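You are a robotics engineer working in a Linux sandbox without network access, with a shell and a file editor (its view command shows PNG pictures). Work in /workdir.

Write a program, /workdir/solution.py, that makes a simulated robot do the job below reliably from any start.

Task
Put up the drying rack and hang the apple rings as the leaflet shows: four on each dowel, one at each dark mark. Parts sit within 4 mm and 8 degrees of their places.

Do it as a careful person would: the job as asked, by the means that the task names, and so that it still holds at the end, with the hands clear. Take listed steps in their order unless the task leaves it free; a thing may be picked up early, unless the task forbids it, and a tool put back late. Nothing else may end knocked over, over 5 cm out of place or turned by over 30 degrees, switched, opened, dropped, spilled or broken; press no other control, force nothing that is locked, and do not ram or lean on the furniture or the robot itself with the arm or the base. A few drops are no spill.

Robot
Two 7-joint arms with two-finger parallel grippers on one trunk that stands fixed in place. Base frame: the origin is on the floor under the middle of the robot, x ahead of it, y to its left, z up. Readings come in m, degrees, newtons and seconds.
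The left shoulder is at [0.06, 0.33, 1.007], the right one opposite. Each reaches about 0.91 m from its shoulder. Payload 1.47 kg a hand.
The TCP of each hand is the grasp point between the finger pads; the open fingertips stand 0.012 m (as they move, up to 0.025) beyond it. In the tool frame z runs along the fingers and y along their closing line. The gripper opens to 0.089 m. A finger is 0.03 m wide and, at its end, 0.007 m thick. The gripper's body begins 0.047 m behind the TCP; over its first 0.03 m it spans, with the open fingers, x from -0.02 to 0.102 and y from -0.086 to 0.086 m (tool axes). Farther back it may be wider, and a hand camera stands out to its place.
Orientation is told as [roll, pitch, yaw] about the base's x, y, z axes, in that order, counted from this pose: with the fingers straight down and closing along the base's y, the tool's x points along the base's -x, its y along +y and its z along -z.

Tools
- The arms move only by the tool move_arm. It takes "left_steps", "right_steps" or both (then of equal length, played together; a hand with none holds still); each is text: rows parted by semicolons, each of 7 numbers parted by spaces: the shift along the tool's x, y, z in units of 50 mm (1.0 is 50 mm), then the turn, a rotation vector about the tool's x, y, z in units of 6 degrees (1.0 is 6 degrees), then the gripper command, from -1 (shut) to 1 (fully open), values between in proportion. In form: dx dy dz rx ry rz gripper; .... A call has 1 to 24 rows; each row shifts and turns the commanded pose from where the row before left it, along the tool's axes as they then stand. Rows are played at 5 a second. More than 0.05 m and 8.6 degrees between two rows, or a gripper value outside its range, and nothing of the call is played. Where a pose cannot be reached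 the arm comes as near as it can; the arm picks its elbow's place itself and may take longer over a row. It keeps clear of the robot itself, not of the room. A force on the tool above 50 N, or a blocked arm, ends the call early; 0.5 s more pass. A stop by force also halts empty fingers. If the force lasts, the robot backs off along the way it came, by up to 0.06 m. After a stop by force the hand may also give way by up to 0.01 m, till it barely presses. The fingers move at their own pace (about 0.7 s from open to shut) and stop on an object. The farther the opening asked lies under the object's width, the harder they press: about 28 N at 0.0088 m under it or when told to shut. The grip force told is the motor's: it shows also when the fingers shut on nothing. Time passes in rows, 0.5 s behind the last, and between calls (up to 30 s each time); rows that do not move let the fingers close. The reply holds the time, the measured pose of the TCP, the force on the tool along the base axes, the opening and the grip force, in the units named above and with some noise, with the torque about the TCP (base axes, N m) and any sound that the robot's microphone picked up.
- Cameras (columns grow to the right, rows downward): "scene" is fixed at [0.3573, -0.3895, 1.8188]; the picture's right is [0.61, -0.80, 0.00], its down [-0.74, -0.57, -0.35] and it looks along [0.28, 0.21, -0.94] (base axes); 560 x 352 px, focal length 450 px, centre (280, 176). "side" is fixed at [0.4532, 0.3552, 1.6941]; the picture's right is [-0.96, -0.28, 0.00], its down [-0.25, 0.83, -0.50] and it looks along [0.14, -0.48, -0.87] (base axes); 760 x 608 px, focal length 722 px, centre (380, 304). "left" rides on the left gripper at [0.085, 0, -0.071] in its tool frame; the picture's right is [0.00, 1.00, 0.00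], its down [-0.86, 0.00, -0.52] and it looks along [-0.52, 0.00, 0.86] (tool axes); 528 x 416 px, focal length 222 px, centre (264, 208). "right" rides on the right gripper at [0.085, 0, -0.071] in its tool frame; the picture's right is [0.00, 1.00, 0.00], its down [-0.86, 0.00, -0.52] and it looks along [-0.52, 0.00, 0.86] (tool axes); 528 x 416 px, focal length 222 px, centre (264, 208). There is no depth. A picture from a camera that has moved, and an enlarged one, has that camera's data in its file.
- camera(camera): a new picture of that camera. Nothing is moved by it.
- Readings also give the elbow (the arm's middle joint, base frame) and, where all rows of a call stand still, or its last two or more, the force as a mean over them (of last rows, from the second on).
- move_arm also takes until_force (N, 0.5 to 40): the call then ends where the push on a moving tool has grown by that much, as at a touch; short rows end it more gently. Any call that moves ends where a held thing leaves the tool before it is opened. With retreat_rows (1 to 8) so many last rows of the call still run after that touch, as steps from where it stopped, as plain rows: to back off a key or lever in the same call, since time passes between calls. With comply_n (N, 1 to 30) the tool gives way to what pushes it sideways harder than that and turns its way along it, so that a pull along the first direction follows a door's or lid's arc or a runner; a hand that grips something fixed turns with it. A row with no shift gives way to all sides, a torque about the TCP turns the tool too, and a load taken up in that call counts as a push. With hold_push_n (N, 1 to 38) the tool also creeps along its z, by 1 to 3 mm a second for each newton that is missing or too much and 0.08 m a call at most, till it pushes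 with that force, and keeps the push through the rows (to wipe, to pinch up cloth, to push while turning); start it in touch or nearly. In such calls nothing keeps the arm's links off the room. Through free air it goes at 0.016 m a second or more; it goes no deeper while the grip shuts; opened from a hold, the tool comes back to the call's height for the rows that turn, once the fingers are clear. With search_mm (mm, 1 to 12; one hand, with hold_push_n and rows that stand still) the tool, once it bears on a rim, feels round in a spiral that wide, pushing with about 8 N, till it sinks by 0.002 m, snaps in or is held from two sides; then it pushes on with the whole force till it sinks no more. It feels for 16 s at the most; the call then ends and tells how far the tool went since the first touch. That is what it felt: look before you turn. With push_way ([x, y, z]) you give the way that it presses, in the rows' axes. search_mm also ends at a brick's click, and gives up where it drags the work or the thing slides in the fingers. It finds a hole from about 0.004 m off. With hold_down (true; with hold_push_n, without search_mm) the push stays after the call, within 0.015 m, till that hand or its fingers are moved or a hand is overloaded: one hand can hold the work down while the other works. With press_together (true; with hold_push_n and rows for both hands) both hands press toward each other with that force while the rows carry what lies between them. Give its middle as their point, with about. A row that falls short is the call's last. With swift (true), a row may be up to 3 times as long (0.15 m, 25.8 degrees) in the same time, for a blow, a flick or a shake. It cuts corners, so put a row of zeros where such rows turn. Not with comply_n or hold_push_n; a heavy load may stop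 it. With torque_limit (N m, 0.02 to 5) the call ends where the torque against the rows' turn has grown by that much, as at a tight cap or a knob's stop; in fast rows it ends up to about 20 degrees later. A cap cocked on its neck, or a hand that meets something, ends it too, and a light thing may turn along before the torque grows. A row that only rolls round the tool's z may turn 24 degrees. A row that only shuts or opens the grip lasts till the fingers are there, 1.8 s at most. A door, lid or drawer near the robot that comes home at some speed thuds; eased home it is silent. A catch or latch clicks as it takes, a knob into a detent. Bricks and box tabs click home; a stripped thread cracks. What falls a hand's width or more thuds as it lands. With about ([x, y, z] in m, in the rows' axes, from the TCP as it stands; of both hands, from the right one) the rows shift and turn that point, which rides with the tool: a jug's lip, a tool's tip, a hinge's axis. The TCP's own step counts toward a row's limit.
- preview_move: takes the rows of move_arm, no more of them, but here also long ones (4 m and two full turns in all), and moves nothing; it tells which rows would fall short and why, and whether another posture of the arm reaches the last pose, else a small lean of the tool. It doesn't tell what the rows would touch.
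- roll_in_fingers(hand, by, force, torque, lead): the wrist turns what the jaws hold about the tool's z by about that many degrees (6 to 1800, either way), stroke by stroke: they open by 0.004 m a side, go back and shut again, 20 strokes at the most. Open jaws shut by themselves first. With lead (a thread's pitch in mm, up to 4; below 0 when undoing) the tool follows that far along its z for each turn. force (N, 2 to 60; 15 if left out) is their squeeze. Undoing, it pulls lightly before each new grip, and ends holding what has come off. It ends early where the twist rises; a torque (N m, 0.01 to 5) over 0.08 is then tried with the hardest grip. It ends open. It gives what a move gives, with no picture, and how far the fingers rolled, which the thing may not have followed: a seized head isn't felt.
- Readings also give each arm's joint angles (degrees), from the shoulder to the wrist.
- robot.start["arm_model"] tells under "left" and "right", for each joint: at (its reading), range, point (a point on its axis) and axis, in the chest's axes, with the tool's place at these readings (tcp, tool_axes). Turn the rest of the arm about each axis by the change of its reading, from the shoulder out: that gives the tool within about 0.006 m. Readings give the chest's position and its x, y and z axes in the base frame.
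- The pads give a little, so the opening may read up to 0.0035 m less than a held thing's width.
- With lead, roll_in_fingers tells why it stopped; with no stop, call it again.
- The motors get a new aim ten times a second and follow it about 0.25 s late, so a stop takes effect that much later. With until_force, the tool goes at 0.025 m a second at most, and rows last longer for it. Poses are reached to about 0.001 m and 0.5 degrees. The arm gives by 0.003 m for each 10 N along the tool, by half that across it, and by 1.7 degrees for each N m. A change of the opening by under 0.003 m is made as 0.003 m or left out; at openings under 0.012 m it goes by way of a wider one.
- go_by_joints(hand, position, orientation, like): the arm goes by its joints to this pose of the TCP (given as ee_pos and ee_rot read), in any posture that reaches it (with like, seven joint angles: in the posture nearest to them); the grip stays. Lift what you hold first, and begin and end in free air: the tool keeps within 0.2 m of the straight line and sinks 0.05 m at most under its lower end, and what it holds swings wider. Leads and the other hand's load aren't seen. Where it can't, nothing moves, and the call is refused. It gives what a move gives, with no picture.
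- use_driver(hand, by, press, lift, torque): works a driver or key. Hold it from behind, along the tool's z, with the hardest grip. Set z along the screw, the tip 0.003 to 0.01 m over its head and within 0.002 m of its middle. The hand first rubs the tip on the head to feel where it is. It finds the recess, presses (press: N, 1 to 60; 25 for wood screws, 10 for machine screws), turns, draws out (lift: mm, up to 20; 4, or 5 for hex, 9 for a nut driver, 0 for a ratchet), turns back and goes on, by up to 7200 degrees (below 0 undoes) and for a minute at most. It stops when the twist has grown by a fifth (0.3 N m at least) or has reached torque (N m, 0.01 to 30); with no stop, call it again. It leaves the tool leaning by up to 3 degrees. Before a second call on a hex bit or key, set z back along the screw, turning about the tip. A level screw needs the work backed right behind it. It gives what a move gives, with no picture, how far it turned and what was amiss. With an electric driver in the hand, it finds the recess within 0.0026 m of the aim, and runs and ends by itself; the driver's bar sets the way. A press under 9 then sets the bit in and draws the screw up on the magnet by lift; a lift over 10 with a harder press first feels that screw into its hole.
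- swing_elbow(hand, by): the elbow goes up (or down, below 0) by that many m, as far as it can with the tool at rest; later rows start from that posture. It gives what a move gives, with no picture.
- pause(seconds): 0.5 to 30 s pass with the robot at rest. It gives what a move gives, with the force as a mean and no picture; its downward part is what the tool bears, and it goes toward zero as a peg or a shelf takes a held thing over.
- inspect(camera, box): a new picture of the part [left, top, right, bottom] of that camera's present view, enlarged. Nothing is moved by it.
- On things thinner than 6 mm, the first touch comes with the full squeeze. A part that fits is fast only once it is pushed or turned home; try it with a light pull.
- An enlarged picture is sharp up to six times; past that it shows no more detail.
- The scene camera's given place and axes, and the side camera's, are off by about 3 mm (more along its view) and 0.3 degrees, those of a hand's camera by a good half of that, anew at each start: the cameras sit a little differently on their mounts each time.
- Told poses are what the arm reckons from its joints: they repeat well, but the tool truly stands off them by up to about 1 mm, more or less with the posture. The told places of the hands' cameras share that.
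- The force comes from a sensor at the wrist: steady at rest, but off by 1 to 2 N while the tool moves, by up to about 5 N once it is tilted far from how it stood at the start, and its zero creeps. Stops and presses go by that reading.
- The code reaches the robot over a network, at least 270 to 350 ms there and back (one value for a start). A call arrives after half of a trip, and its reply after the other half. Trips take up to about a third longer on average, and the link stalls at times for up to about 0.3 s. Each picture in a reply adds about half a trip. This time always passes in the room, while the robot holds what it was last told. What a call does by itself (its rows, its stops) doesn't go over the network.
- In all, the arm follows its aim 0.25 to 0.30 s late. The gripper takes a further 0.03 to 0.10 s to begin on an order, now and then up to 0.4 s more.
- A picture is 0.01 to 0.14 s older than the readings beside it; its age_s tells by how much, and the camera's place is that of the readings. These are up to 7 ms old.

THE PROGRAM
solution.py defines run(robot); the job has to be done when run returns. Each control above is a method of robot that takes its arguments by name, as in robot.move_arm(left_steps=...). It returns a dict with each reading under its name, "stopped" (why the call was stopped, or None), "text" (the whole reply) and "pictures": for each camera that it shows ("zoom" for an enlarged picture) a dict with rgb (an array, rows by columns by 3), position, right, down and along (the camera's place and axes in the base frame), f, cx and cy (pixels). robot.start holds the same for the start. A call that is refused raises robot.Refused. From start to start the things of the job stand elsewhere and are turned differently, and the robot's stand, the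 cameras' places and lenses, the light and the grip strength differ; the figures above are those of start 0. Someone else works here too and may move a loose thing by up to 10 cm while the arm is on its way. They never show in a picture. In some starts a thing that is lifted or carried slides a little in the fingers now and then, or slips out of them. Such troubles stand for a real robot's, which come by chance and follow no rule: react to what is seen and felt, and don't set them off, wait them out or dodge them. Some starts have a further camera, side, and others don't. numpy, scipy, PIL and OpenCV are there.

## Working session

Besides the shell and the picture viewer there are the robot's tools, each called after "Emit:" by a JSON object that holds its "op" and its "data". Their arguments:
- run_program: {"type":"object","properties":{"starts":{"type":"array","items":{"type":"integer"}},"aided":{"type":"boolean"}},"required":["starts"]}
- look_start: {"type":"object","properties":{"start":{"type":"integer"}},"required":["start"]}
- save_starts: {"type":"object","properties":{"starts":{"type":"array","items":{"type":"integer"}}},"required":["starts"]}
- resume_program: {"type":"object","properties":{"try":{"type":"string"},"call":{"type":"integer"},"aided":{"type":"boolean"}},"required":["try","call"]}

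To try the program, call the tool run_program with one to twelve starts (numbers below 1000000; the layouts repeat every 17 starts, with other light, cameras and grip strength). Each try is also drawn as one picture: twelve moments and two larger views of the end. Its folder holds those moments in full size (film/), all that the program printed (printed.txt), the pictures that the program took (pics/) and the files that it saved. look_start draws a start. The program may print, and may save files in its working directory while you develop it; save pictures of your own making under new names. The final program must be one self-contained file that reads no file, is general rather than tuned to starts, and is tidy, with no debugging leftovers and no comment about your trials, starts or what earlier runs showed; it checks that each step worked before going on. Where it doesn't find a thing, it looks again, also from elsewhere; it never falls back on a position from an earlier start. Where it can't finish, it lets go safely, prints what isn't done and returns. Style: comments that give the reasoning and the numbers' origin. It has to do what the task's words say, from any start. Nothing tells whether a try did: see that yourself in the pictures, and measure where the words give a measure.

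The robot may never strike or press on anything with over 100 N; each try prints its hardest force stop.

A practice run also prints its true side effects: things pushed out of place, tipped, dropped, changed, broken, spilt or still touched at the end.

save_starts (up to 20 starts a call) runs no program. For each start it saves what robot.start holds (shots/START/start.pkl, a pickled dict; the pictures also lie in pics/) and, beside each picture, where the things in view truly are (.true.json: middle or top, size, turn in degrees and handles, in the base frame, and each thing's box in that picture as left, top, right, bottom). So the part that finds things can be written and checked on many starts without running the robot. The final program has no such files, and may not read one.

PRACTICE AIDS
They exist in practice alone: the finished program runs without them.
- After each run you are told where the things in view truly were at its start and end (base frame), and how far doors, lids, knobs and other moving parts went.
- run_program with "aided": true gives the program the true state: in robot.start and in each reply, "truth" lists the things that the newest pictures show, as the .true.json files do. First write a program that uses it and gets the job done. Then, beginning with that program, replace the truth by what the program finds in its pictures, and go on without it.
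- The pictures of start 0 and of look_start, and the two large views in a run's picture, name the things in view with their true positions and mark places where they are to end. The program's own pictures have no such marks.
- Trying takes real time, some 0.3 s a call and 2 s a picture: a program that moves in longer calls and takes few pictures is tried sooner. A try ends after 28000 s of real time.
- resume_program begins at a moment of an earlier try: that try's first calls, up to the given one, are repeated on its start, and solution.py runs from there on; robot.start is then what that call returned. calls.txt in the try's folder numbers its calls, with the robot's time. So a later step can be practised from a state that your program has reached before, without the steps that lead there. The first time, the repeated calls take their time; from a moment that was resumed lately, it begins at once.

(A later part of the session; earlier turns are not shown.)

```bash
cd /workdir && cat src/c_fit.py src/d_find.py
```

```text
# ---------------------------------------------------------------- pictures and outline fits

def told_camera(raw):
    return Pose(raw['position'], frame(raw['along'], np.array(raw['right'])))


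class Picture:
    """A picture with its camera, and the blocks that were in the way when it was taken."""

    def __init__(self, raw, camera, hands=()):
        self.rgb = cv2.GaussianBlur(raw['rgb'].astype(np.float32), (0, 0), 0.8)
        self.eye, self.axes = camera.p, camera.R.T
        self.f = raw['f']
        self.centre = np.array([raw['cx'], raw['cy']]) - 0.5
        self.size = np.array(self.rgb.shape[1::-1])
        self.hands = [b for b in hands if b.distance(self.eye) > 0.005]       # without the camera itself
        self.slopes = [cv2.Sobel(self.rgb, cv2.CV_32F, *d, scale=1 / 8) for d in ((1, 0), (0, 1))]

    def depth(self, points):
        return (points - self.eye) @ self.axes[2]

    def pixel(self, points):
        d = (points - self.eye) @ self.axes.T
        return self.centre + self.f * d[..., :2] / np.maximum(d[..., 2:], 1e-4)

    def shows(self, points, border=2):
        uv = self.pixel(points)
        return np.all((uv > border) & (uv < self.size - 1 - border), -1)

    def sample(self, image, uv):
        uv = uv.astype(np.float32)
        return cv2.remap(image, uv[..., 0], uv[..., 1], cv2.INTER_LINEAR, borderMode=cv2.BORDER_REPLICATE)

    def outline(self, part, pose, others):
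        """The part's visible edge points, and the normals of those edges in the picture."""
        points, ways = part.edges(pose.local(self.eye))
        points, ways = pose.at(points), ways @ pose.R.T
        along = self.pixel(points + 1e-4 * ways) - self.pixel(points)
        # An edge that points nearly at the camera is short in the picture: thin its points out.
        extent = norm(along) * np.maximum(self.depth(points), 1e-4) / (1e-4 * self.f)
        keep = self.shows(points) & (np.diff(np.floor(np.cumsum(np.minimum(2.5 * extent, 1))), prepend=0) > 0)
        for block in [*self.hands, *others]:
            keep &= ~block.hides(self.eye, points, 0.0005)
        return points[keep], unit(along[keep] @ [[0, 1], [-1, 0]])

    def edges_across(self, uv, normals, reach):
        """Offsets (pixels) and strengths (0 to 1) of the picture's edges along each normal."""
        steps = np.arange(-reach - 1, reach + 2)
        where = uv[:, None] + steps[:, None] * normals[:, None]
        gx, gy = (self.sample(s, where) for s in self.slopes)
        nx, ny = normals.T[:, :, None, None]
        # Contrast relative to the brightness, so that a part in the hand's shadow counts the same.
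        level = norm(self.sample(self.rgb, where)).mean(1, keepdims=True) + 50
        across = norm(gx * nx + gy * ny) / level
        lengthwise = norm(gy * nx - gx * ny) / level
        a, b, c = across[:, :-2], across[:, 1:-1], across[:, 2:]
        offsets = steps[1:-1] + np.clip(0.5 * (a - c) / np.minimum(a - 2 * b + c, -1e-9), -0.5, 0.5)
        clean = np.maximum(b - lengthwise[:, 1:-1], 0) ** 2
        return offsets, np.where((b > a) & (b >= c), clean / (clean + 0.025 ** 2), 0)


def fit(part, pictures, play, reach, others=(), start=None):
    """Move a part until its outline lies on the pictures' edges.

    `play` is how far it may be from its present pose: three lengths and three angles in its own
    axes, 0 where it cannot move. Edges are sought within `reach`. Each outline point is drawn to
    the edges near it, and "near" shrinks step by step, so clutter and shadows drop out.
    Returns the pose, the share of the outline that found an edge, and the number of points seen.
    """
    play = np.r_[play[:3], np.radians(play[3:])]
    pose = start or part.pose
    support = count = 0
    for radius in (reach, reach / 2, reach / 4):
        rows = []
        for picture in pictures:
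            points, normals = picture.outline(part, pose, others)
            if not len(points):
                continue
            uv, scale = picture.pixel(points), picture.depth(points) / picture.f
            # How far each point moves along its normal, in m, as the part shifts and turns.
            ray = (uv - picture.centre) / picture.f
            pull = np.column_stack([normals, -np.sum(normals * ray, 1)]) @ picture.axes @ pose.R
            slope = np.hstack([pull, np.cross(pose.local(points), pull)])
            window = int(np.clip(1.5 * radius / scale.min(), 3, 40))
            offsets, strengths = picture.edges_across(uv, normals, window)
            rows.append((slope * play, offsets * scale[:, None], strengths, scale[:, None]))
        count = sum(len(r[0]) for r in rows)
        if count < 8:
            return pose, 0, count
        drift = part.pose.inverse() * pose
        drift = np.r_[drift.p, np.radians(turn_of(drift.R))] / np.maximum(play, 1e-9) * (play > 0)
        step = np.zeros(6)
        for blur in radius * 0.7 ** np.arange(1, 7):
            A, b, support = np.eye(6), -drift, 0
            for slope, offsets, strengths, scale in rows:
                miss = offsets - (slope @ step)[:, None]
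                near = strengths * np.exp(-0.5 * (miss / np.maximum(blur, 0.8 * scale)) ** 2)
                # Neighbouring points share their errors: all of them together count as about 30
                # readings that are each good to 0.3 mm or half a pixel.
                weight = near / (near.sum(1, keepdims=True) + 0.15) * min(1, 30 / count)
                weight /= 0.0003 ** 2 + (0.5 * scale) ** 2
                A = A + (slope.T * weight.sum(1)) @ slope
                b = b + slope.T @ (weight * offsets).sum(1)
                support += (strengths * (np.abs(miss) < np.maximum(part.blur, scale))).max(1).sum() / count
            step = np.linalg.solve(A, b)
        step *= play
        pose = pose * Pose(step[:3], turn_by(np.degrees(step[3:])))
    return pose, support, count


def best_fit(part, pictures, play, reach, others, starts):
    """The best of the fits from several first guesses."""
    return max((fit(part, pictures, play, reach, others, s) for s in starts), key=lambda found: found[1])


# ---------------------------------------------------------------- finding things from scratch

# Tints as (log R/G, log G/B), counted from the table's: neither shade nor a colour cast changes them.
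TINTS = {'table': [(0, 0), (0.06, -0.04)], 'mat': [(-0.13, -0.25)], 'grey': [(0.2, -0.14)],
         'apple': [(0.26, 0), (0.6, 0.05), (0.9, 0.1)], 'light wood': [(0.33, 0.13), (0.35, 0.21)], 'dark wood': [(0.48, 0.27)]}
TABLE_TINT = (-0.19, 0.15)          # in white light

# The plan of the table: cells of 2 mm, over all that the arms reach.
CELL, GRID_FROM, GRID_CELLS = 0.002, np.array([0.4, -0.8]), np.array([330, 750])


def stuffs(picture):
    """For each stuff, how much each pixel looks like it (0 to 1)."""
    tint = -np.diff(np.log(picture.rgb + 4))
    table = np.array(TABLE_TINT, np.float32)
    for radius in (0.1, 0.06, 0.04):
        near = norm(tint - table) < radius
        table = tint[near].mean(0) if near.any() else table
    like = {name: np.exp(-0.5 * (np.min([norm(tint - table - t) for t in tints], 0) / 0.06) ** 2) + 1e-30
            for name, tints in TINTS.items()}
    total = sum(like.values())
    return {name: (value / total).astype(np.float32) for name, value in like.items()}


def unhidden(picture, blocks, margin):
    """1 for the pixels that lie so many pixels or more beside all the blocks."""
    mask = np.ones(picture.rgb.shape[:2], np.float32)
    for block in blocks:
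        points = block.skin(0.02)
        uv = picture.pixel(points[picture.depth(points) > 0.005])
        if len(uv) > 2:
            cv2.fillConvexPoly(mask, cv2.convexHull(uv.astype(np.int32)), 0)
    return cv2.erode(mask, np.ones((2 * margin + 1,) * 2))


class Survey:
    """Pictures from several places, laid over one another in the plan.

    A point inside a part has the part's tint in all of them; a point beside or above it does not.
    What the known blocks of a stuff cover does not count, lest they be found a second time.
    """

    def __init__(self, pictures, known):
        self.pictures = pictures
        self.masks = [unhidden(p, p.hands, 4) for p in pictures]
        self.stuffs = [{name: like * unhidden(p, known[name], 2) for name, like in stuffs(p).items()} for p in pictures]
        for like in self.stuffs if known[Base.stuff] else ():
            like[Post.stuff] += like[Base.stuff]        # beside the base, that is light wood in the shade
        self.layers = {}

    def views(self, stuff, z):
        """Each picture's plan of a stuff at a height, and which cells of it that picture shows."""
        for picture, mask, like in zip(self.pictures, self.masks, self.stuffs):
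            lens = np.array([[picture.f, 0, picture.centre[0]], [0, picture.f, picture.centre[1]], [0, 0, 1]])
            to_pixel = lens @ picture.axes @ np.column_stack([CELL * Y, CELL * X, np.r_[GRID_FROM, z] - picture.eye])
            plan = cv2.warpPerspective(np.dstack([like[stuff] * mask, mask]), to_pixel, GRID_CELLS[::-1],
                                       flags=cv2.INTER_LINEAR | cv2.WARP_INVERSE_MAP)
            yield plan[..., 0], plan[..., 1]

    def layer(self, stuff, z):
        """The share of the pictures that show the stuff, for each cell at a height."""
        key = stuff, round(z / CELL)
        if key not in self.layers:
            like, seen = np.sum(list(self.views(stuff, key[1] * CELL)), 0)
            self.layers[key] = like / (seen + 0.2)
        return self.layers[key]

    def bare(self):
        """The cells in which some picture shows the table or a mat."""
        bare = np.max([a[0] + b[0] for a, b in zip(self.views('table', TABLE), self.views('mat', TABLE))], 0) > 0.6
        return cv2.morphologyEx(bare.astype(np.uint8), cv2.MORPH_OPEN, np.ones((5, 5)))

    def likeness(self, part):
        """For each cell: how much more of the part's stuff is inside it than round it, were it there."""
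        size = np.abs(part.pose.R) @ part.half
        ticks = [CELL * np.arange(-n, n + 1) for n in (size[:2] / CELL).astype(int) + 5]
        cells = np.stack(np.meshgrid(*ticks, 0, indexing='ij'), -1)[:, :, 0]
        heights = part.pose.p[2] - np.arange(0.001 - size[2], size[2], 2 * part.half.min())
        out = np.array([part.block().distance(cells + z * Z) for z in heights])
        inside, halo = out < 0, (out > 0.002) & (out < 0.008)
        kernels = (inside / max(1, inside.sum()) - halo / halo.sum()).astype(np.float32)
        return sum(cv2.filter2D(self.layer(part.stuff, z), -1, k, borderType=cv2.BORDER_CONSTANT)
                   for z, k in zip(heights, kernels))

    def guesses(self, kind, ways, allowed):
        """The likely poses for a kind of part, the likeliest first."""
        ways = list(resting(kind, *ways))
        best, which = np.zeros(GRID_CELLS, np.float32), np.zeros(GRID_CELLS, int)
        for i, way in enumerate(ways):
            likeness = self.likeness(kind(way)) * allowed
            which[likeness > best] = i
            best = np.maximum(best, likeness)
        peaks = np.argwhere((best > kind.likeness) & (best == cv2.dilate(best, np.ones((9, 9)))))
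        for cell in sorted(peaks, key=lambda cell: -best[tuple(cell)])[:20]:
            yield ways[which[tuple(cell)]].shifted(np.r_[GRID_FROM + CELL * cell, 0])
```

```bash
cd /workdir && cat src/e_world.py
```

```text
# ---------------------------------------------------------------- what is where

class World:
    """The things on the table. How far the job has come is read from where they are."""
    KINDS = (Base, Post, Dowel, Ring, Mat)          # those that hide others first

    def __init__(self):
        self.things = []
        self.rest = []                              # the block of the dowels' stand, once it is known
        self.middle = np.array([0.7, 0, TABLE])     # of the work: straight ahead until the base is seen
        self.belied = []                            # places of finds that turned out doubtful
        self.bare = np.zeros(GRID_CELLS, np.uint8)
        self.table = None                           # the cells that belong to the table's top
        self.tall = None                            # each cell's distance to walls, leaflets and the like

    def all(self, kind):
        return [t for t in self.things if type(t) is kind]

    def parts(self):
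        return [t for t in self.things if type(t) is not Mat]

    def others(self, part):
        return [p.block() for p in self.parts() if p is not part]

    def forget(self, *parts):
        self.things = [t for t in self.things if t not in parts]

    def doubt(self, *parts):
        self.belied += [part.pose.p for part in parts]
        self.forget(*parts)

    def missing(self):
        return [kind for kind in self.KINDS if len(self.all(kind)) < kind.count]

    def is_complete(self):
        return self.missing() in ([], [Mat])

    @property
    def base(self):
        return next(iter(self.all(Base)), None)

    # -- the rack

    def post_in(self, row, side):
        seat = self.base.seat(row, side)
        return next((p for p in self.all(Post) if norm(p.pose.p - seat.p) < SOCKET_DEEP / 2
                     and abs(p.pose.R[:, 1] @ seat.R[:, 1]) > 0.9), None)

    def dowel_in(self, row):
        bed = self.base.bed(row)
        return next((d for d in self.all(Dowel) if abs(d.pose.R[:, 1] @ bed.R[:, 1]) > 0.998
                     and np.all(np.abs(bed.local(d.pose.p)) < [0.006, 0.032, 0.006])), None)

    def rings_on(self, dowel, toward=1):
        """The rings round a dowel, in their order toward a side."""
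        rings = [r for r in self.all(Ring) if dowel.block().distance(r.pose.p) < HOLE_R
                 and abs(r.pose.R[:, 2] @ dowel.pose.R[:, 1]) > 0.6]
        return sorted(rings, key=lambda r: toward * dowel.station_of(r.pose.p))

    def placed(self):
        rings = [ring for dowel in self.all(Dowel) for ring in self.rings_on(dowel)]
        if not self.base:
            return rings
        return rings + [self.post_in(row, side) for row in ROWS for side in SIDES] + [self.dowel_in(row) for row in ROWS]

    def loose(self, kind):
        placed = self.placed()
        return [p for p in self.all(kind) if not p.carried and p not in placed]

    def is_full(self, row):
        dowel = self.base and self.dowel_in(row)
        return bool(dowel) and len(self.rings_on(dowel)) == len(MARKS)

    def faults(self):
        if not self.base:
            yield 'the base was not found'
            return
        for row, name in zip(ROWS, ('far', 'near')):
            yield from (f'a {name} post is missing' for side in SIDES if not self.post_in(row, side))
            if not self.is_full(row):
                yield f'the {name} dowel ' + ('lacks rings' if self.dowel_in(row) else 'is not in its forks')

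    # -- measuring

    def in_sight(self, part, pictures, points=15):
        return sum(len(p.outline(part, part.pose, self.others(part))[0]) for p in pictures) >= points

    def measure(self, part, pictures, play, reach=0.004, needed=0.6, starts=()):
        """Refine a part's pose from pictures; False if they do not show it there."""
        pose, support, _ = best_fit(part, pictures, play, reach, self.others(part), [part.pose, *starts])
        if support >= needed:
            part.pose = pose
        return support >= needed

    def seek(self, part, pictures, guesses, play, reach=0.004, needed=0.6):
        """The same for a part that may be at any of some poses."""
        others = self.others(part)
        pose, support, _ = max((fit(type(part)(g), pictures, play, reach, others) for g in guesses), key=lambda f: f[1])
        if support >= needed:
            part.pose = pose
        return support >= needed

    def measure_base(self, pictures, play, slide, needed=0.6):
        """The same for the base, with all that stands on it; True also where it is out of sight.
        Half of its edges still fit when it has slid along them, so after a poor fit such slides are tried."""
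        base = self.base
        riders = {p: base.pose.inverse() * p.pose for p in self.placed() if p and not p.carried}
        if self.in_sight(base, pictures) and not self.measure(base, pictures, play, needed=0.72):
            slid = [base.pose * Pose(by * way) for way in (X, -X, Y, -Y) for by in np.arange(0.006, slide, 0.006)]
            if not self.seek(base, pictures, [base.pose, *slid], play, needed=needed):
                return False
        for rider, place in riders.items():
            rider.pose = base.pose * place
        return True

    def ground(self, part):
        """A part lies on something, which tells its height and tilt better than the pictures do:
        its underside takes the lowest plane that clears all beneath it. Where that hangs on the
        last 2 mm of an edge, the pictures decide."""
        level = part.pose.squared(Z)
        thick = np.abs(level.R[2]) @ part.half
        outline = (Block(level, part.half, part.disc).skin(0.01) - level.p) * [1, 1, 0]
        under = np.vstack([share * outline for share in (1, 0.8, 0.6, 0.4)])
        lower = [t for t in self.all(Base) + self.all(Ring) if t.pose.p[2] < level.p[2] - thick / 2]
        on_stand = type(part) is Dowel and -0.004 < level.p[2] - thick - TABLE - REST_SEAT < 0.008
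        rests = []
        for margin in (-0.002, 0.002):
            heights = np.full(len(under), TABLE + REST_SEAT * on_stand)
            for floor in self.all(Mat) + lower:
                over = floor.block().distance(under + np.r_[level.p[:2], floor.pose.p[2]]) < margin
                heights[over] = np.maximum(heights[over], floor.pose.p[2] + floor.half[2])
            a, b, height = linprog(Z, -(under + Z), -heights, bounds=(None, None)).x
            rests.append(Pose(np.r_[level.p[:2], height + thick], level.squared(unit([-a, -b, 1])).R))
        best = min(rests, key=lambda pose: pose.gap_to(part.pose)[1])
        if best.is_near(part.pose, 0.007 if best.p[2] < part.pose.p[2] else 0.015, 9):     # it cannot be sunk in
            part.pose = best

    # -- finding

    def distance_to_tall(self, points):
        if self.tall is None:
            return np.ones(len(points))
        cells = np.clip(np.rint((points[:, :2] - GRID_FROM) / CELL).astype(int), 0, GRID_CELLS - 1)
        return self.tall[cells[:, 0], cells[:, 1]]

    def map_table(self, survey):
        """What hides more of the table than the kit can (0.25 m square) counts as tall. A wall
        beside the table is taken to go on toward the robot."""
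        self.bare |= survey.bare()
        widths = self.bare.sum(1)
        front = np.argmax(widths > widths.max() / 2)
        self.bare[:front] = 0
        self.table = cv2.morphologyEx(np.pad(self.bare, 125), cv2.MORPH_CLOSE, np.ones((125, 125)))[125:-125, 125:-125]
        free = self.table.copy()
        free[:front + 10] = self.table[front:front + 20].max(0)
        self.tall = cv2.distanceTransform(free, cv2.DIST_L2, 5) * CELL

    def drop_moved(self, pictures):
        """Forget what is no longer where it was. Only near pictures can tell that."""
        if self.base and not self.measure_base(pictures, Base.play, 0.1, Base.shown):
            self.forget(self.base)
        for thing in [t for kind in self.KINDS[1:] for t in self.loose(kind)]:
            near = [p for p in pictures if norm(p.eye - thing.pose.p) < 0.43]
            if self.in_sight(thing, near, 40):
                pose, support, _ = fit(thing, near, thing.play, 0.005, self.others(thing))
                if support < 0.8 * thing.shown or norm(pose.p - thing.pose.p) > 0.008:
                    self.forget(thing)

    def survey_of(self, pictures):
        known = collections.defaultdict(list, {Dowel.stuff: list(self.rest)})
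        for part in self.parts():
            known[part.stuff].append(part.block())
        return Survey(pictures, known)

    def search(self, pictures, kinds=KINDS, fallen=False):
        """Search the pictures for those of some kinds that are missing."""
        survey = self.survey_of(pictures)
        self.map_table(survey)
        for kind in [k for k in kinds if k in self.missing()]:
            for guess in survey.guesses(kind, kind.fallen if fallen else kind.laid_out, self.table):
                # Where a find was belied, more is asked the next time.
                needed = kind.shown + 0.12 * min(2, sum(norm(guess.p - place) < 0.008 for place in self.belied))
                self.add(kind, pictures, kind(guess).twins(), kind(guess).play, needed)
        for part in self.loose(Post) + self.loose(Dowel) + self.loose(Ring):
            self.ground(part)
        self.place_rest()
        if self.base:
            self.middle = self.base.pose.p

    def search_rack(self, picture):
        """What is in the rack has much the tint of the base, so each place there is tried instead."""
        def add(kind, guesses):
            return self.add(kind, [picture], guesses, kind.play_in_rack, kind.shown + 0.1)
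        for row in ROWS:
            for side in SIDES:
                add(Post, [self.base.seat(row, side)])
            add(Dowel, [self.base.bed(row) * Pose(y * Y) for y in np.arange(-0.03, 0.031, 0.006)])
        for dowel in set(self.all(Dowel)) - set(self.loose(Dowel)):
            while add(Ring, [dowel.hanging(y, askew) for y in np.arange(-0.12, 0.121, 0.005) for askew in (0, -15, 15)]):
                pass

    def add(self, kind, pictures, guesses, play, needed):
        """Take a missing thing into the list; False if the pictures show it at none of some poses."""
        if kind not in self.missing():
            return False
        fits = [fit(kind(g), pictures, play, 0.005, self.others(None)) for g in guesses if self.is_vacant(kind(g))]
        for pose, support, count in sorted(fits, key=lambda found: -found[1]):
            if support >= needed and count >= 25 and self.is_vacant(kind(pose)):
                self.things.append(kind(pose))
                return True
        return False

    def is_vacant(self, thing):
        """Whether nothing known is where a thing would be; a dowel may pass through a ring."""
        points = Block(thing.pose, thing.half / 2).skin(0.01)
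        return not any(np.mean(t.block().distance(points) < 0) > 0.3 for t in self.things
                       if {type(t), type(thing)} != {Ring, Dowel} and (type(t) is Mat) == (type(thing) is Mat))

    def place_rest(self):
        """The stand lies midway under its two dowels, 44 mm apart; under one, on either side."""
        on_it = [d.pose for d in self.loose(Dowel) if abs(d.pose.p[2] - DOWEL_R - TABLE - REST_SEAT) < 0.001]
        if on_it and not all(self.rest and self.rest[0].distance(p.p) < 0 for p in on_it):
            middle = np.mean([p.p for p in on_it], 0) * [1, 1, 0] + (TABLE + REST_HALF[2]) * Z
            self.rest = [Block(Pose(middle, on_it[0].R), REST_HALF + 0.022 * X * (len(on_it) == 1))]
```

```bash
cd /workdir && sed -n 1,290p src/f_hand.py
```

```text
# ---------------------------------------------------------------- arms and hands

class Arm:
    """The kinematics of one arm. The controller takes the least joint motion that follows the
    tool, and so does `solve`, so a move can be tried out here before it is made."""
    ELBOW_UP = np.array([[0, 10, 0, 120, 0, bend, 0.0] for bend in (25, -35)])     # wrist bent either way

    def __init__(self, start, name):
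        model = start['arm_model'][name]
        chest = Pose(start['chest position'], np.array(start['chest axes']).T)
        self.at = np.array(model['at'])
        self.axes = unit(np.array(model['axis']) @ chest.R.T)
        self.points = chest.at(model['point'])
        x, _, z = np.array(model['tool_axes'])
        self.tool = chest * Pose(model['tcp'], frame(z, x))
        self.low, self.high = np.array(model['range']).T + [[8], [-8]]
        self.low[3] = 27            # the elbow is stretched at 23

    def forward(self, q):
        """The tool's pose, and each joint's place and axis."""
        link, points, axes = Pose(np.zeros(3)), [], []
        for axis, point, angle in zip(self.axes, self.points, q - self.at):
            points.append(link.at(point))
            axes.append(link.R @ axis)
            R = turn(axis, angle)
            link = link * Pose(point - R @ point, R)
        return link * self.tool, np.array(points), np.array(axes)

    def strain(self, q):
        """How far each joint is into the margin at its ends."""
        return np.maximum(0, np.maximum(self.low - q, q - self.high))

    @staticmethod
    def twist(q):
        """How far the rolling joints are turned (they end at 175); a nearly stretched elbow counts alike."""
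        return max(np.abs(q[::2]).max(), 200 - 1.5 * q[3])

    @staticmethod
    def is_tame(joints):
        """Whether the elbow stays up along a track. Where joints race, the arm passes near a
        singular posture, and which way the controller leaves that cannot be foretold."""
        elbow = np.abs(np.array(joints)[:, 2])
        return elbow.max() < max(30, elbow[0] + 5) and np.abs(np.diff(joints, axis=0)).max() < 18

    def solve(self, pose, q, upright=0):
        """Joints near q for a pose, or None; the first `upright` steps also turn the elbow up."""
        low, high = np.minimum(self.low, q - 0.5), np.maximum(self.high, q + 0.5)     # it may start in the margin
        for i in range(40):
            tool, points, axes = self.forward(q)
            # 0.3 m weighs turns against shifts.
            miss = np.r_[pose.p - tool.p, 0.3 * np.radians(turn_of(pose.R @ tool.R.T))]
            settling = i < upright
            if norm(miss) < 3e-4 and not settling:
                return q
            J = np.vstack([np.cross(axes, tool.p - points).T, 0.3 * axes.T])
            inverse = J.T @ np.linalg.inv(J @ J.T + (1e-5 + 0.1 * miss @ miss) * np.eye(6))
            step = np.degrees(inverse @ miss)
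            if settling:
                wish = -q * [0, 0, 0.5, 0, 0.1, 0, 0]
                step += wish - inverse @ J @ wish
            q = np.clip(q + step * min(1, 20 / np.abs(step).max()), low, high)
        return None

    def upright_postures(self, pose):
        """The elbow-up postures for a pose: the wrist can be bent either way."""
        first = next((q for q in (self.solve(pose, seed, 25) for seed in self.ELBOW_UP) if q is not None), None)
        if first is None:
            return []
        flipped = first * [1, 1, 1, 1, 1, -1, 1]
        flipped[[4, 6]] -= 180 * np.sign(flipped[[4, 6]])
        second = self.solve(pose, np.clip(flipped, self.low, self.high), 25)
        return [first] if second is None or np.abs(second - first).max() < 15 else [first, second]


# One way to do a thing: the hand passes through the stops. `onward()` gives the poses that it must
# be able to reach afterwards, or None if there are none that would do.
Option = collections.namedtuple('Option', 'cost stops part onward', defaults=(None, tuple))


def path_through(stops, length, angle):
    """Poses along the straight lines from stop to stop (the first left out), at most so far apart."""
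    poses = []
    for a, b in zip(stops, stops[1:]):
        distance, turned = a.gap_to(b)
        count = int(max(1, np.ceil(distance / length), np.ceil(turned / angle)))
        poses += [a.toward(b, (i + 1) / count) for i in range(count)]
    return poses


class Hand:
    WIDEST = 0.0888
    CRUISE = 0.875                              # the hung rings reach up to 0.858
    DOWNWARD = 31                               # the tool's tilt at which the camera looks straight down

    def __init__(self, robot, world, name, readings):
        self.robot, self.world, self.name, self.readings = robot, world, name, readings
        self.side = 1 if name == 'left' else -1
        self.arm = Arm(robot.start, name)
        self.other = None
        self.asked = self.WIDEST
        self.load = {}                          # part -> its pose in tool axes; the gripped one first
        self.mount = self.pose.inverse() * told_camera(robot.start['pictures'][name])
        self.skins = {}
        self.tried = []                         # where the options ended that it has set out for

    # -- readings

    def read(self, key):
        return self.readings[f'{self.name}_{key}']

    @property
    def pose(self):
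        told = Rotation.from_euler('xyz', self.read('ee_rot'), degrees=True).as_matrix()
        return Pose(self.read('ee_pos'), told @ np.diag([-1.0, 1.0, -1.0]))

    @property
    def joints(self):
        return np.array(self.read('joint angles'))

    @property
    def gap(self):
        return self.read('finger_gap')

    @property
    def held(self):
        return next(iter(self.load), None)

    @property
    def girth(self):
        """The links are up to 75 mm thick from their axes. The empty hand plans with 10 mm to spare,
        so that its plan still holds when a part sits a little otherwise than foreseen."""
        return 0.075 if self.load else 0.085

    def note(self, reply):
        self.readings.update(reply)
        for hand in (self, self.other):
            for part, grip in hand.load.items():
                part.pose = hand.pose * grip
        return reply

    def carry(self, part):
        """From now on the part rides with the tool as it lies at present, and so do the rings on it."""
        for rider in [part, *(self.world.rings_on(part) if type(part) is Dowel else ())]:
            self.load[rider], rider.carried = self.pose.inverse() * rider.pose, True

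    def unload(self, *parts):
        for part in parts or list(self.load):
            self.load.pop(part, None)
            part.carried = False

    def holds_something(self):
        """Fingers that stopped short of what was asked, and press, have something between them."""
        return self.gap > self.asked + (0.004 if self.asked == 0 else 0.0003) and self.read('grasp_force') > 0.5

    def blocks(self):
        return [b.moved(self.pose) for b in hand_blocks(self.gap)]

    # -- pictures

    def picture(self, raw, reply):
        self.note(reply)
        joints = self.other.arm.forward(self.other.joints)[1]
        links = [Block(Pose((a + b) / 2, frame(b - a, X + 0.01)), [0.06, 0.06, norm(b - a) / 2 + 0.04])
                 for a, b in ((joints[3], joints[4]), (joints[4], joints[6]))]
        return Picture(raw, self.pose * self.mount, self.blocks() + self.other.blocks() + links)

    def look(self, points=None):
        """A picture; with points, one enlarged as far as it still shows them all."""
        if points is None:
            reply = self.robot.camera(camera=self.name)
            return self.picture(reply['pictures'][self.name], reply)
        lens = self.robot.start['pictures'][self.name]
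        size = np.array(lens['rgb'].shape[1::-1])
        seen = (self.pose * self.mount).local(points)
        uv = np.clip([lens['cx'], lens['cy']] + lens['f'] * seen[:, :2] / np.maximum(seen[:, 2:], 0.01), 0, size)
        half = size * np.clip(((np.ptp(uv, axis=0) + 30) / size).max(), 0.2, 1) / 2
        middle = np.clip((uv.min(0) + uv.max(0)) / 2, half, size - half)
        reply = self.robot.inspect(camera=self.name, box=[int(round(v)) for v in (*(middle - half), *(middle + half))])
        return self.picture(reply['pictures']['zoom'], reply)

    def look_at(self, *parts):
        return self.look(np.vstack([p.block().skin(0.05) for p in parts]))

    def regrip(self, pose):
        """The held part turns out to lie at a pose; what rides on it goes along."""
        change = pose * self.held.pose.inverse()
        for part in self.load:
            part.pose = change * part.pose
            self.load[part] = self.pose.inverse() * part.pose

    def measure_grip(self, pictures, play, reach=0.004, starts=()):
        """See how the held part sits. Between the pads it can only slide, and swing about the closing line."""
        world, part, tool = self.world, self.held, self.pose
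        before = part.pose
        if not world.measure(part, pictures, play, reach, starts=starts):
            pads, slides = tool.at(fingertip(self.gap) * Z), (0, -0.004, 0.004, -0.008, 0.008)
            slid = [before.turned(turn(tool.R[:, 1], a), pads).shifted(tool.R @ [x, 0, z])
                    for a, x, z in itertools.product(range(-15, 16, 3), slides, slides)]
            if not world.seek(part, pictures, slid, play, reach, needed=0.7):
                return False
        found, part.pose = part.pose, before
        self.regrip(found)
        return True

    def calibrate(self):
        """Find how the camera really sits on its mount, from where it sees the fingertips."""
        self.open(0.058)
        picture = self.look(self.pose.at([[0.015, s * 0.036, 0.02] for s in (-1, 1)]))
        tips = Fingertips(self.pose, self.gap)
        picture.hands = []
        starts = [tips.pose.shifted(np.array([a, 0, b]) @ picture.axes)
                  for a in (-0.003, -0.0015, 0, 0.0015, 0.003) for b in (-0.003, 0, 0.003)]
        pose, support, _ = best_fit(tips, [picture], [0.003, 0.003, 0.003, 0, 0, 0], 0.003, (), starts)
        if support > 0.8:
            self.mount = self.mount.shifted(-tips.pose.local(pose.p))
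        return support > 0.8

    # -- planning

    def skin(self, gap, load):
        key = round(gap, 3)
        if key not in self.skins:
            self.skins[key] = np.vstack([b.skin(0.005 if b.pose.p[2] > -0.03 else 0.012) for b in hand_blocks(key)])
        return np.vstack([self.skins[key], *(Block(grip, p.half, p.disc).skin(0.008) for p, grip in load.items())])

    def room(self, poses, gap=None, target=None, load=None):
        """For each pose, how far hand and load stay from things (30 mm at most), and above table and mats."""
        load = self.load if load is None else load
        skin = self.skin(self.gap if gap is None else gap, load)
        world = self.world
        things = [p.block() for p in world.parts() if p not in load and p is not target]
        things += world.rest + self.other.blocks()
        mats = [Block(m.pose, MAT_HALF + [0.003, 0.003, 0]) for m in world.all(Mat)]     # their edges are known to 2 mm
        rooms, heights = [], []
        for pose in poses:
            points = pose.at(skin)
            low, high = points.min(0) - 0.03, points.max(0) + 0.03

            def nearest(blocks):
                for block in blocks:
                    size = np.abs(block.pose.R) @ block.half
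                    if np.all(block.pose.p + size > low) and np.all(block.pose.p - size < high):
                        yield block.distance(points).min()
            rooms.append(min([0.03, world.distance_to_tall(points).min(), *nearest(things)]))
            heights.append(min([points[:, 2].min() - TABLE, *nearest(mats)]))
        return np.array(rooms), np.array(heights)

    def arm_room(self, q):
        """How far the axes of elbow, forearm and wrist stay from walls, table and high parts. A part
        only ever meets the wrist's housing, which is 25 mm thinner than the links. The forearm
        keeps 40 mm more from a wall: beside the robot, out of sight, a door frame may stand out."""
        _, joints, axes = self.arm.forward(q)
        forearm = pointing(axes[4], joints[3] - joints[4])
        points = np.array([joints[6], joints[4], joints[4] + 0.15 * forearm, joints[4] + 0.3 * forearm, joints[3]])
        high = [p for p in self.world.parts() if p.pose.p[2] > TABLE + 0.03 and p not in self.load]
        near = [p.block().distance(joints[4]) + 0.025 for p in high if norm(p.pose.p - joints[4]) < 0.2]
        return min([*self.world.distance_to_tall(points) - [0, 0, 0.04, 0.04, 0.04], points[:, 2].min() - TABLE, *near])

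    def follow(self, stops, q, steered=True):
        """Poses and joints along straight moves from stop to stop, or None if the arm cannot make
        them: either steered with the elbow up, or as the controller would by itself."""
        needed, allowed = min(self.girth, self.arm_room(q) - 0.002), self.arm.strain(q) + 1
        track = [(stops[0], q)]
        for pose in path_through(stops, 0.04, 6):
            q = self.arm.solve(pose, q, 2 if steered else 0)
            if q is None or self.arm_room(q) < needed or np.any(self.arm.strain(q) > allowed):
                return None
            track.append((pose, q))
        return track

    def postures(self, *stops):
        """Elbow-up joints for the first pose from which the arm can go on through the others,
        each with the worst twist on the way; the least twisted first."""
        tracks = [self.follow(stops, q) for q in self.arm.upright_postures(stops[0]) if self.arm_room(q) > self.girth]
        return sorted(((max(self.arm.twist(q) for _, q in t), t[0][1]) for t in tracks if t), key=lambda found: found[0])

    def is_free(self, poses, needed):
        for start in range(3):      # every third pose first, so that a blocked way is soon dropped
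            rooms, heights = self.room(poses[start::3])
            if np.any(rooms < needed) or np.any(heights < 0.003):
                return False
        return True

    def way_up(self, pose, more):
        """Stops from a pose to where hand and load pass over the finished rack, and that much more.
        Where the arm is stretched, the way leans toward its shoulder."""
        lowest = pose.at(self.skin(self.gap, self.load))[:, 2].min()
        rise = max(0, self.CRUISE - lowest) + more
        outward = (pose.p - self.arm.points[1]) * [1, 1, 0]
        lean = np.clip(norm(outward) - 0.74, 0, 0.06 + more)
```

```bash
cd /workdir && sed -n 290,550p src/f_hand.py
```

```text
        lean = np.clip(norm(outward) - 0.74, 0, 0.06 + more)
        top = pose.shifted(rise * Z - lean * unit(outward))
        return [pose, pose.shifted(min(rise, 0.02) * Z), top] if lean else [pose, top]

    def low_ways(self, goal):
        """Stops of free ways to the goal on straight lines: direct, else level and round what
        stands between, else as little higher as need be. They never bend toward the table's edge,
        and a load that has to go up does so as far from that edge as it can."""
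        here = self.pose
        needed = min(0.008, self.room([here, goal])[0].min() - 0.001)
        aside = unit(np.cross(Z, goal.p - here.p + 1e-6 * X))
        rise = (goal.p[2] - here.p[2]) * Z
        ways = []
        if self.load and rise[2] > 0.008 and here.p[0] < min(0.65, goal.p[0] - 0.05):
            bends = [here.toward(goal.shifted(-rise), share).shifted(by * aside)
                     for share, by in itertools.product(np.arange(0.2, 0.9, 0.1), np.arange(-0.06, 0.061, 0.02))]
            ways += [[here, bend, bend.shifted(rise), goal] for bend in sorted(bends, key=lambda b: -min(b.p[0], 0.65))
                     if bend.p[0] > here.p[0] + 0.01]
        ways.append([here, goal])
        for height in max(here.p[2], goal.p[2]) + np.array([0, 0.015, 0.04, 0.07, 0.1, 0.15]):
            up, over = (p.shifted((height - p.p[2]) * Z) for p in (here, goal))
            bends = [up.toward(over, share).shifted(sign * by * aside)
                     for by, sign, share in itertools.product((0.025, 0.05, 0.09), (1, -1), (0.5, 0.15, 0.85))]
            ways.append([here, up, over, goal])
            ways += [[here, up, bend, over, goal] for bend in bends if bend.p[0] >= min(here.p[0], goal.p[0])]
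        return (way for way in ways if self.is_free(path_through(way, 0.012, 5), needed))

    def swing_is_free(self, start, end):
        """Whether the arm can go by its joints, which all turn evenly, from one posture to another."""
        joints = np.linspace(start, end, 3 + int(np.abs(end - start).max() / 3))
        rooms, heights = self.room([self.arm.forward(q)[0] for q in joints])
        return (rooms.min() >= min(0.018, rooms[0] - 0.002, rooms[-1] - 0.002)
                and heights.min() > max(0.008, min(heights[0], heights[-1], self.CRUISE - TABLE) - 0.012)
                and min(self.arm_room(q) for q in joints) > min(self.girth, self.arm_room(start) - 0.002))

    def hops(self, track):
        """The few places on a track between which the arm can go by its joints."""
        while len(track) > 1:
            start = track[0][1]
            far = next((i for i in range(len(track) - 1, 1, -1)
                        if np.abs(track[i][1] - start).max() < 50 and self.swing_is_free(start, track[i][1])), 1)
            track = track[far:]
            yield track[0]

    def high_way(self, goal, then):
        """A free way up, across by the joints and down: the stops up, the joints, the stops down."""
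        here = self.pose
        needed = min(0.012, self.room([here, goal])[0].min() - 0.001)
        for more in (0, 0.03, 0.06, 0.1, 0.15):
            up, down = self.way_up(here, more), self.way_up(goal, more)[::-1]
            track = self.follow(up, self.joints, steered=False)
            if track and self.is_free(path_through(up, 0.015, 5) + path_through(down, 0.015, 5), needed):
                for _, end in self.postures(*down, *then):
                    if self.swing_is_free(track[-1][1], end):
                        return up, end, down
        return None

    def choose(self, options, gap, load=None):
        """The best of some options, or None. Each millimetre of room up to 12 makes up for a cost
        of 1, a posture near the arm's limits adds up to 5, and so does each like try before."""
        best, least = None, np.inf
        for option in sorted(options, key=lambda o: o.cost):
            if option.cost - 12 >= least:
                break
            stops = option.stops
            rooms, heights = self.room([stops[0], *path_through(stops, 0.02, 10)], gap, option.part, load)
            alike = sum(stops[-1].is_near(pose, 0.015, 7) for pose in self.tried)
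            cost = option.cost - 1000 * min(rooms.min(), 0.012) + 5 * alike
            if cost < least and rooms.min() > 0.0015 and heights.min() > 0.0004 and self.postures(*stops):
                onward = option.onward()
                for twist, _ in self.postures(*stops, *onward)[:1] if onward is not None else ():
                    if cost + max(0, twist - 130) / 8 < least:
                        best, least = option, cost + max(0, twist - 130) / 8
        return best

    # -- moving

    @property
    def home(self):
        return self.viewpoint(-0.17, 0.32)

    def viewpoint(self, ahead, aside, height=0.28):
        """A pose for looking down on the table, from the middle of the work; the elbow keeps off a wall."""
        x, y, _ = self.world.middle + [ahead, self.side * aside, 0]
        return Pose([x, np.clip(y, -0.42, 0.42), TABLE + height], leaning(0, 35))

    def play(self, rows, **options):
        grip = 2 * self.asked / self.WIDEST - 1
        text = '; '.join(' '.join(f'{v:.5f}' for v in (*row, grip)) for row in rows)
        return self.note(self.robot.move_arm(**{f'{self.name}_steps': text}, **options))

    def open(self, gap):
        """Set the opening, and wait for the fingers (0.7 s for the whole way, 5 rows a second)."""
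        rows = 2 + int(abs(self.gap - gap) / 0.02)
        self.asked = gap
        return self.play([np.zeros(6)] * rows)

    def move(self, *stops, pace=0.04, guard=None):
        """Go straight from stop to stop, `pace` per row at most, starting and ending each gently.
        With a guard (N), returns False where the tool met that force on the way."""
        rows, last = [], self.pose
        for start, stop in zip((last, *stops), stops):
            distance, turned = start.gap_to(stop)
            if stop is not stops[-1] and distance < 0.001 and turned < 0.5:
                continue
            count = int(np.ceil(max(distance / pace, turned / min(8, 250 * pace), 0.1) * (1 if guard else np.pi / 2)))
            for i in range(1, count + 1):
                pose = start.toward(stop, i / count if guard else (1 - np.cos(np.pi * i / count)) / 2)
                rows.append((np.r_[last.local(pose.p) / 0.05, turn_of(last.R.T @ pose.R) / 6], stop))
                last = pose
        for i in range(0, len(rows), 24):
            reply = self.play([r[0] for r in rows[i:i + 24]], **({'until_force': guard} if guard else {}))
            if guard and 'as much as was asked' in (reply['stopped'] or ''):
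                return False
            self.check(reply)
        self.check_reached(stops[-1], 0.015)
        return True

    def check_reached(self, goal, within):
        if norm(self.pose.p - goal.p) > within:
            raise Trouble(f'the {self.name} arm fell short')

    def check(self, reply):
        if 'left the tool' in (reply['stopped'] or '') or any(h.load and h.gap < 0.004 for h in (self, self.other)):
            raise Trouble('a hand lost what it held')
        if reply['stopped']:
            raise Trouble(f'the {self.name} arm was stopped: {reply["stopped"]}')

    def settle(self, goal, within=0.0005):
        """Joint friction leaves the tool up to 2 mm off; nudge it until the readings agree."""
        for _ in range(4):
            if not self.pose.is_near(goal, within, 600 * within):
                self.move(goal, pace=0.01)
        self.check_reached(goal, 0.003)

    def feel_down(self):
        """Let the arm feel round in a spiral for the hole under what it holds."""
        self.play([np.zeros(6)] * 2, hold_push_n=10, search_mm=4, push_way=(-Z @ self.pose.R).tolist())

    def approach(self, options, gap, pace=0.04):
        """Go to the first stop of the best option to which there is a way; returns that, or None."""
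        options = list(options)
        for _ in range(6):
            choice = self.choose(options, gap)
            if not choice:
                break
            if self.go(choice.stops[0], [*choice.stops[1:], *choice.onward()], pace):
                self.tried.append(choice.stops[-1])
                return choice
            options = [o for o in options if not o.stops[0].is_near(choice.stops[0], 0.03, 14)]
        return None

    def travel(self, goal, then=(), pace=0.04):
        if not self.go(goal, then, pace):
            raise Trouble(f'the {self.name} hand has no free way')

    def go(self, goal, then=(), pace=0.04):
        """Go to a pose through free air, in a posture from which the poses `then` can be reached;
        False if there is no such way.

        A load is carried low, so that it would not fall far. The empty hand makes long ways over
        the top and by the joints, which puts the elbow up again: on straight lines the posture
        creeps toward the joints' ends.
        """
        direct = self.load or self.pose.is_near(goal, 0.13, 25)
        return ((direct and self.go_low(goal, then, pace)) or self.go_high(goal, then)
                or (not direct and self.go_low(goal, then, pace))
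                or (not self.load and bool(self.postures(goal, *then)) and self.go_high(self.home, ())
                    and (self.go_high(goal, then) or self.go_low(goal, then, pace))))

    def go_low(self, goal, then, pace):
        for way in itertools.islice(self.low_ways(goal), 4):
            track = self.follow(way, self.joints, steered=False)
            if track and self.arm.is_tame([q for _, q in track]) and self.follow([goal, *then], track[-1][1]):
                self.move(*way[1:], pace=pace)
                return True
            # Left to itself the controller would throw the elbow out: set the posture on the way.
            track = self.follow(way, self.joints)
            if track and self.follow([goal, *then], track[-1][1]):
                return all(self.swing(*hop) for hop in self.hops(track))
        return False

    def go_high(self, goal, then):
        way = self.high_way(goal, then) if len(self.load) < 2 else None        # hung rings must stay level
        if not way:
            return False
        up, joints, (over, *down) = way
        if self.pose.gap_to(up[-1])[0] > 0.003:
            self.move(*up[1:], pace=0.03)
        if not self.swing(over, joints):
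            return False
        if over.gap_to(goal)[0] > 0.001:
            self.move(*down, pace=0.03)
        return True

    def swing(self, pose, joints, splits=2):
        told = Rotation.from_matrix(pose.R @ np.diag([-1.0, 1.0, -1.0])).as_euler('xyz', degrees=True)
        try:
            reply = self.robot.go_by_joints(hand=self.name, position=pose.p.tolist(), orientation=told.tolist(),
                                            like=joints.tolist())
        except self.robot.Refused:
            # A long swing that is refused may be granted in halves.
            half = (self.joints + joints) / 2
            return splits > 0 and self.swing(self.arm.forward(half)[0], half, splits - 1) and self.swing(pose, joints, splits - 1)
        self.check(self.note(reply))
        return True

    def raise_elbow(self):
        """From a low posture the elbow would swing out sideways, where a wall may be."""
        if abs(self.read('elbow')[1]) > 0.43:
            self.note(self.robot.swing_elbow(hand=self.name, by=0.2))

    def make_way(self):
        """Leave the middle of the table to the other hand."""
        if not self.load and (self.side * (self.pose.p - self.world.middle)[1] < 0.2 or self.pose.p[2] < 0.97):
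            self.travel(self.home)

    def back_off(self):
        """Leave wherever the empty hand is by the clearest way: up, back along the fingers, or between."""
        here = self.pose
        ways = [here.shifted(0.05 * unit(a * Z - b * here.R[:, 2])) for a, b in ((1, 0), (1, 1), (0, 1))]
        ways = [way for way in ways if self.follow([here, way], self.joints, steered=False)] or ways
        way = max(ways, key=lambda w: np.minimum(self.room(path_through([here, w], 0.005, 5))[0], 0.005).sum())
        self.move(way, pace=0.01, guard=6)

    def grasp(self, part, width=None):
        """Close on a part; False if the fingers did not stop at its width."""
        width = width or part.width
        asked = width - RING_GIVE if type(part) is Ring else 0
        for _ in range(3):
            if not self.open(asked)['stopped']:
                break
            self.open(width + 0.006)            # a touch that flickered has halted the fingers
        if not self.holds_something():
            self.play([np.zeros(6)] * 2)        # the gripper is at times 0.4 s late
        if self.holds_something() and width - 0.004 < self.gap < width + 0.002:
            self.carry(part)
            return True
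        return False

    def still_holds(self):
        """Close again, since a stop halts the fingers, and feel whether the load is between them."""
        gap = self.gap
        self.open(self.asked)
        return self.holds_something() and self.gap > gap - 0.003

    def release(self, gap):
        self.unload()
        self.open(gap)
        if self.gap < gap - 0.003:
            self.play([np.zeros(6)] * 3)

    def let_go(self):
        """The last resort: lower the load until it touches something, and leave it there."""
        self.move(self.pose.shifted((TABLE - self.pose.p[2]) * Z), pace=0.005, guard=3)
        self.release(self.held.opening)
        self.back_off()
```

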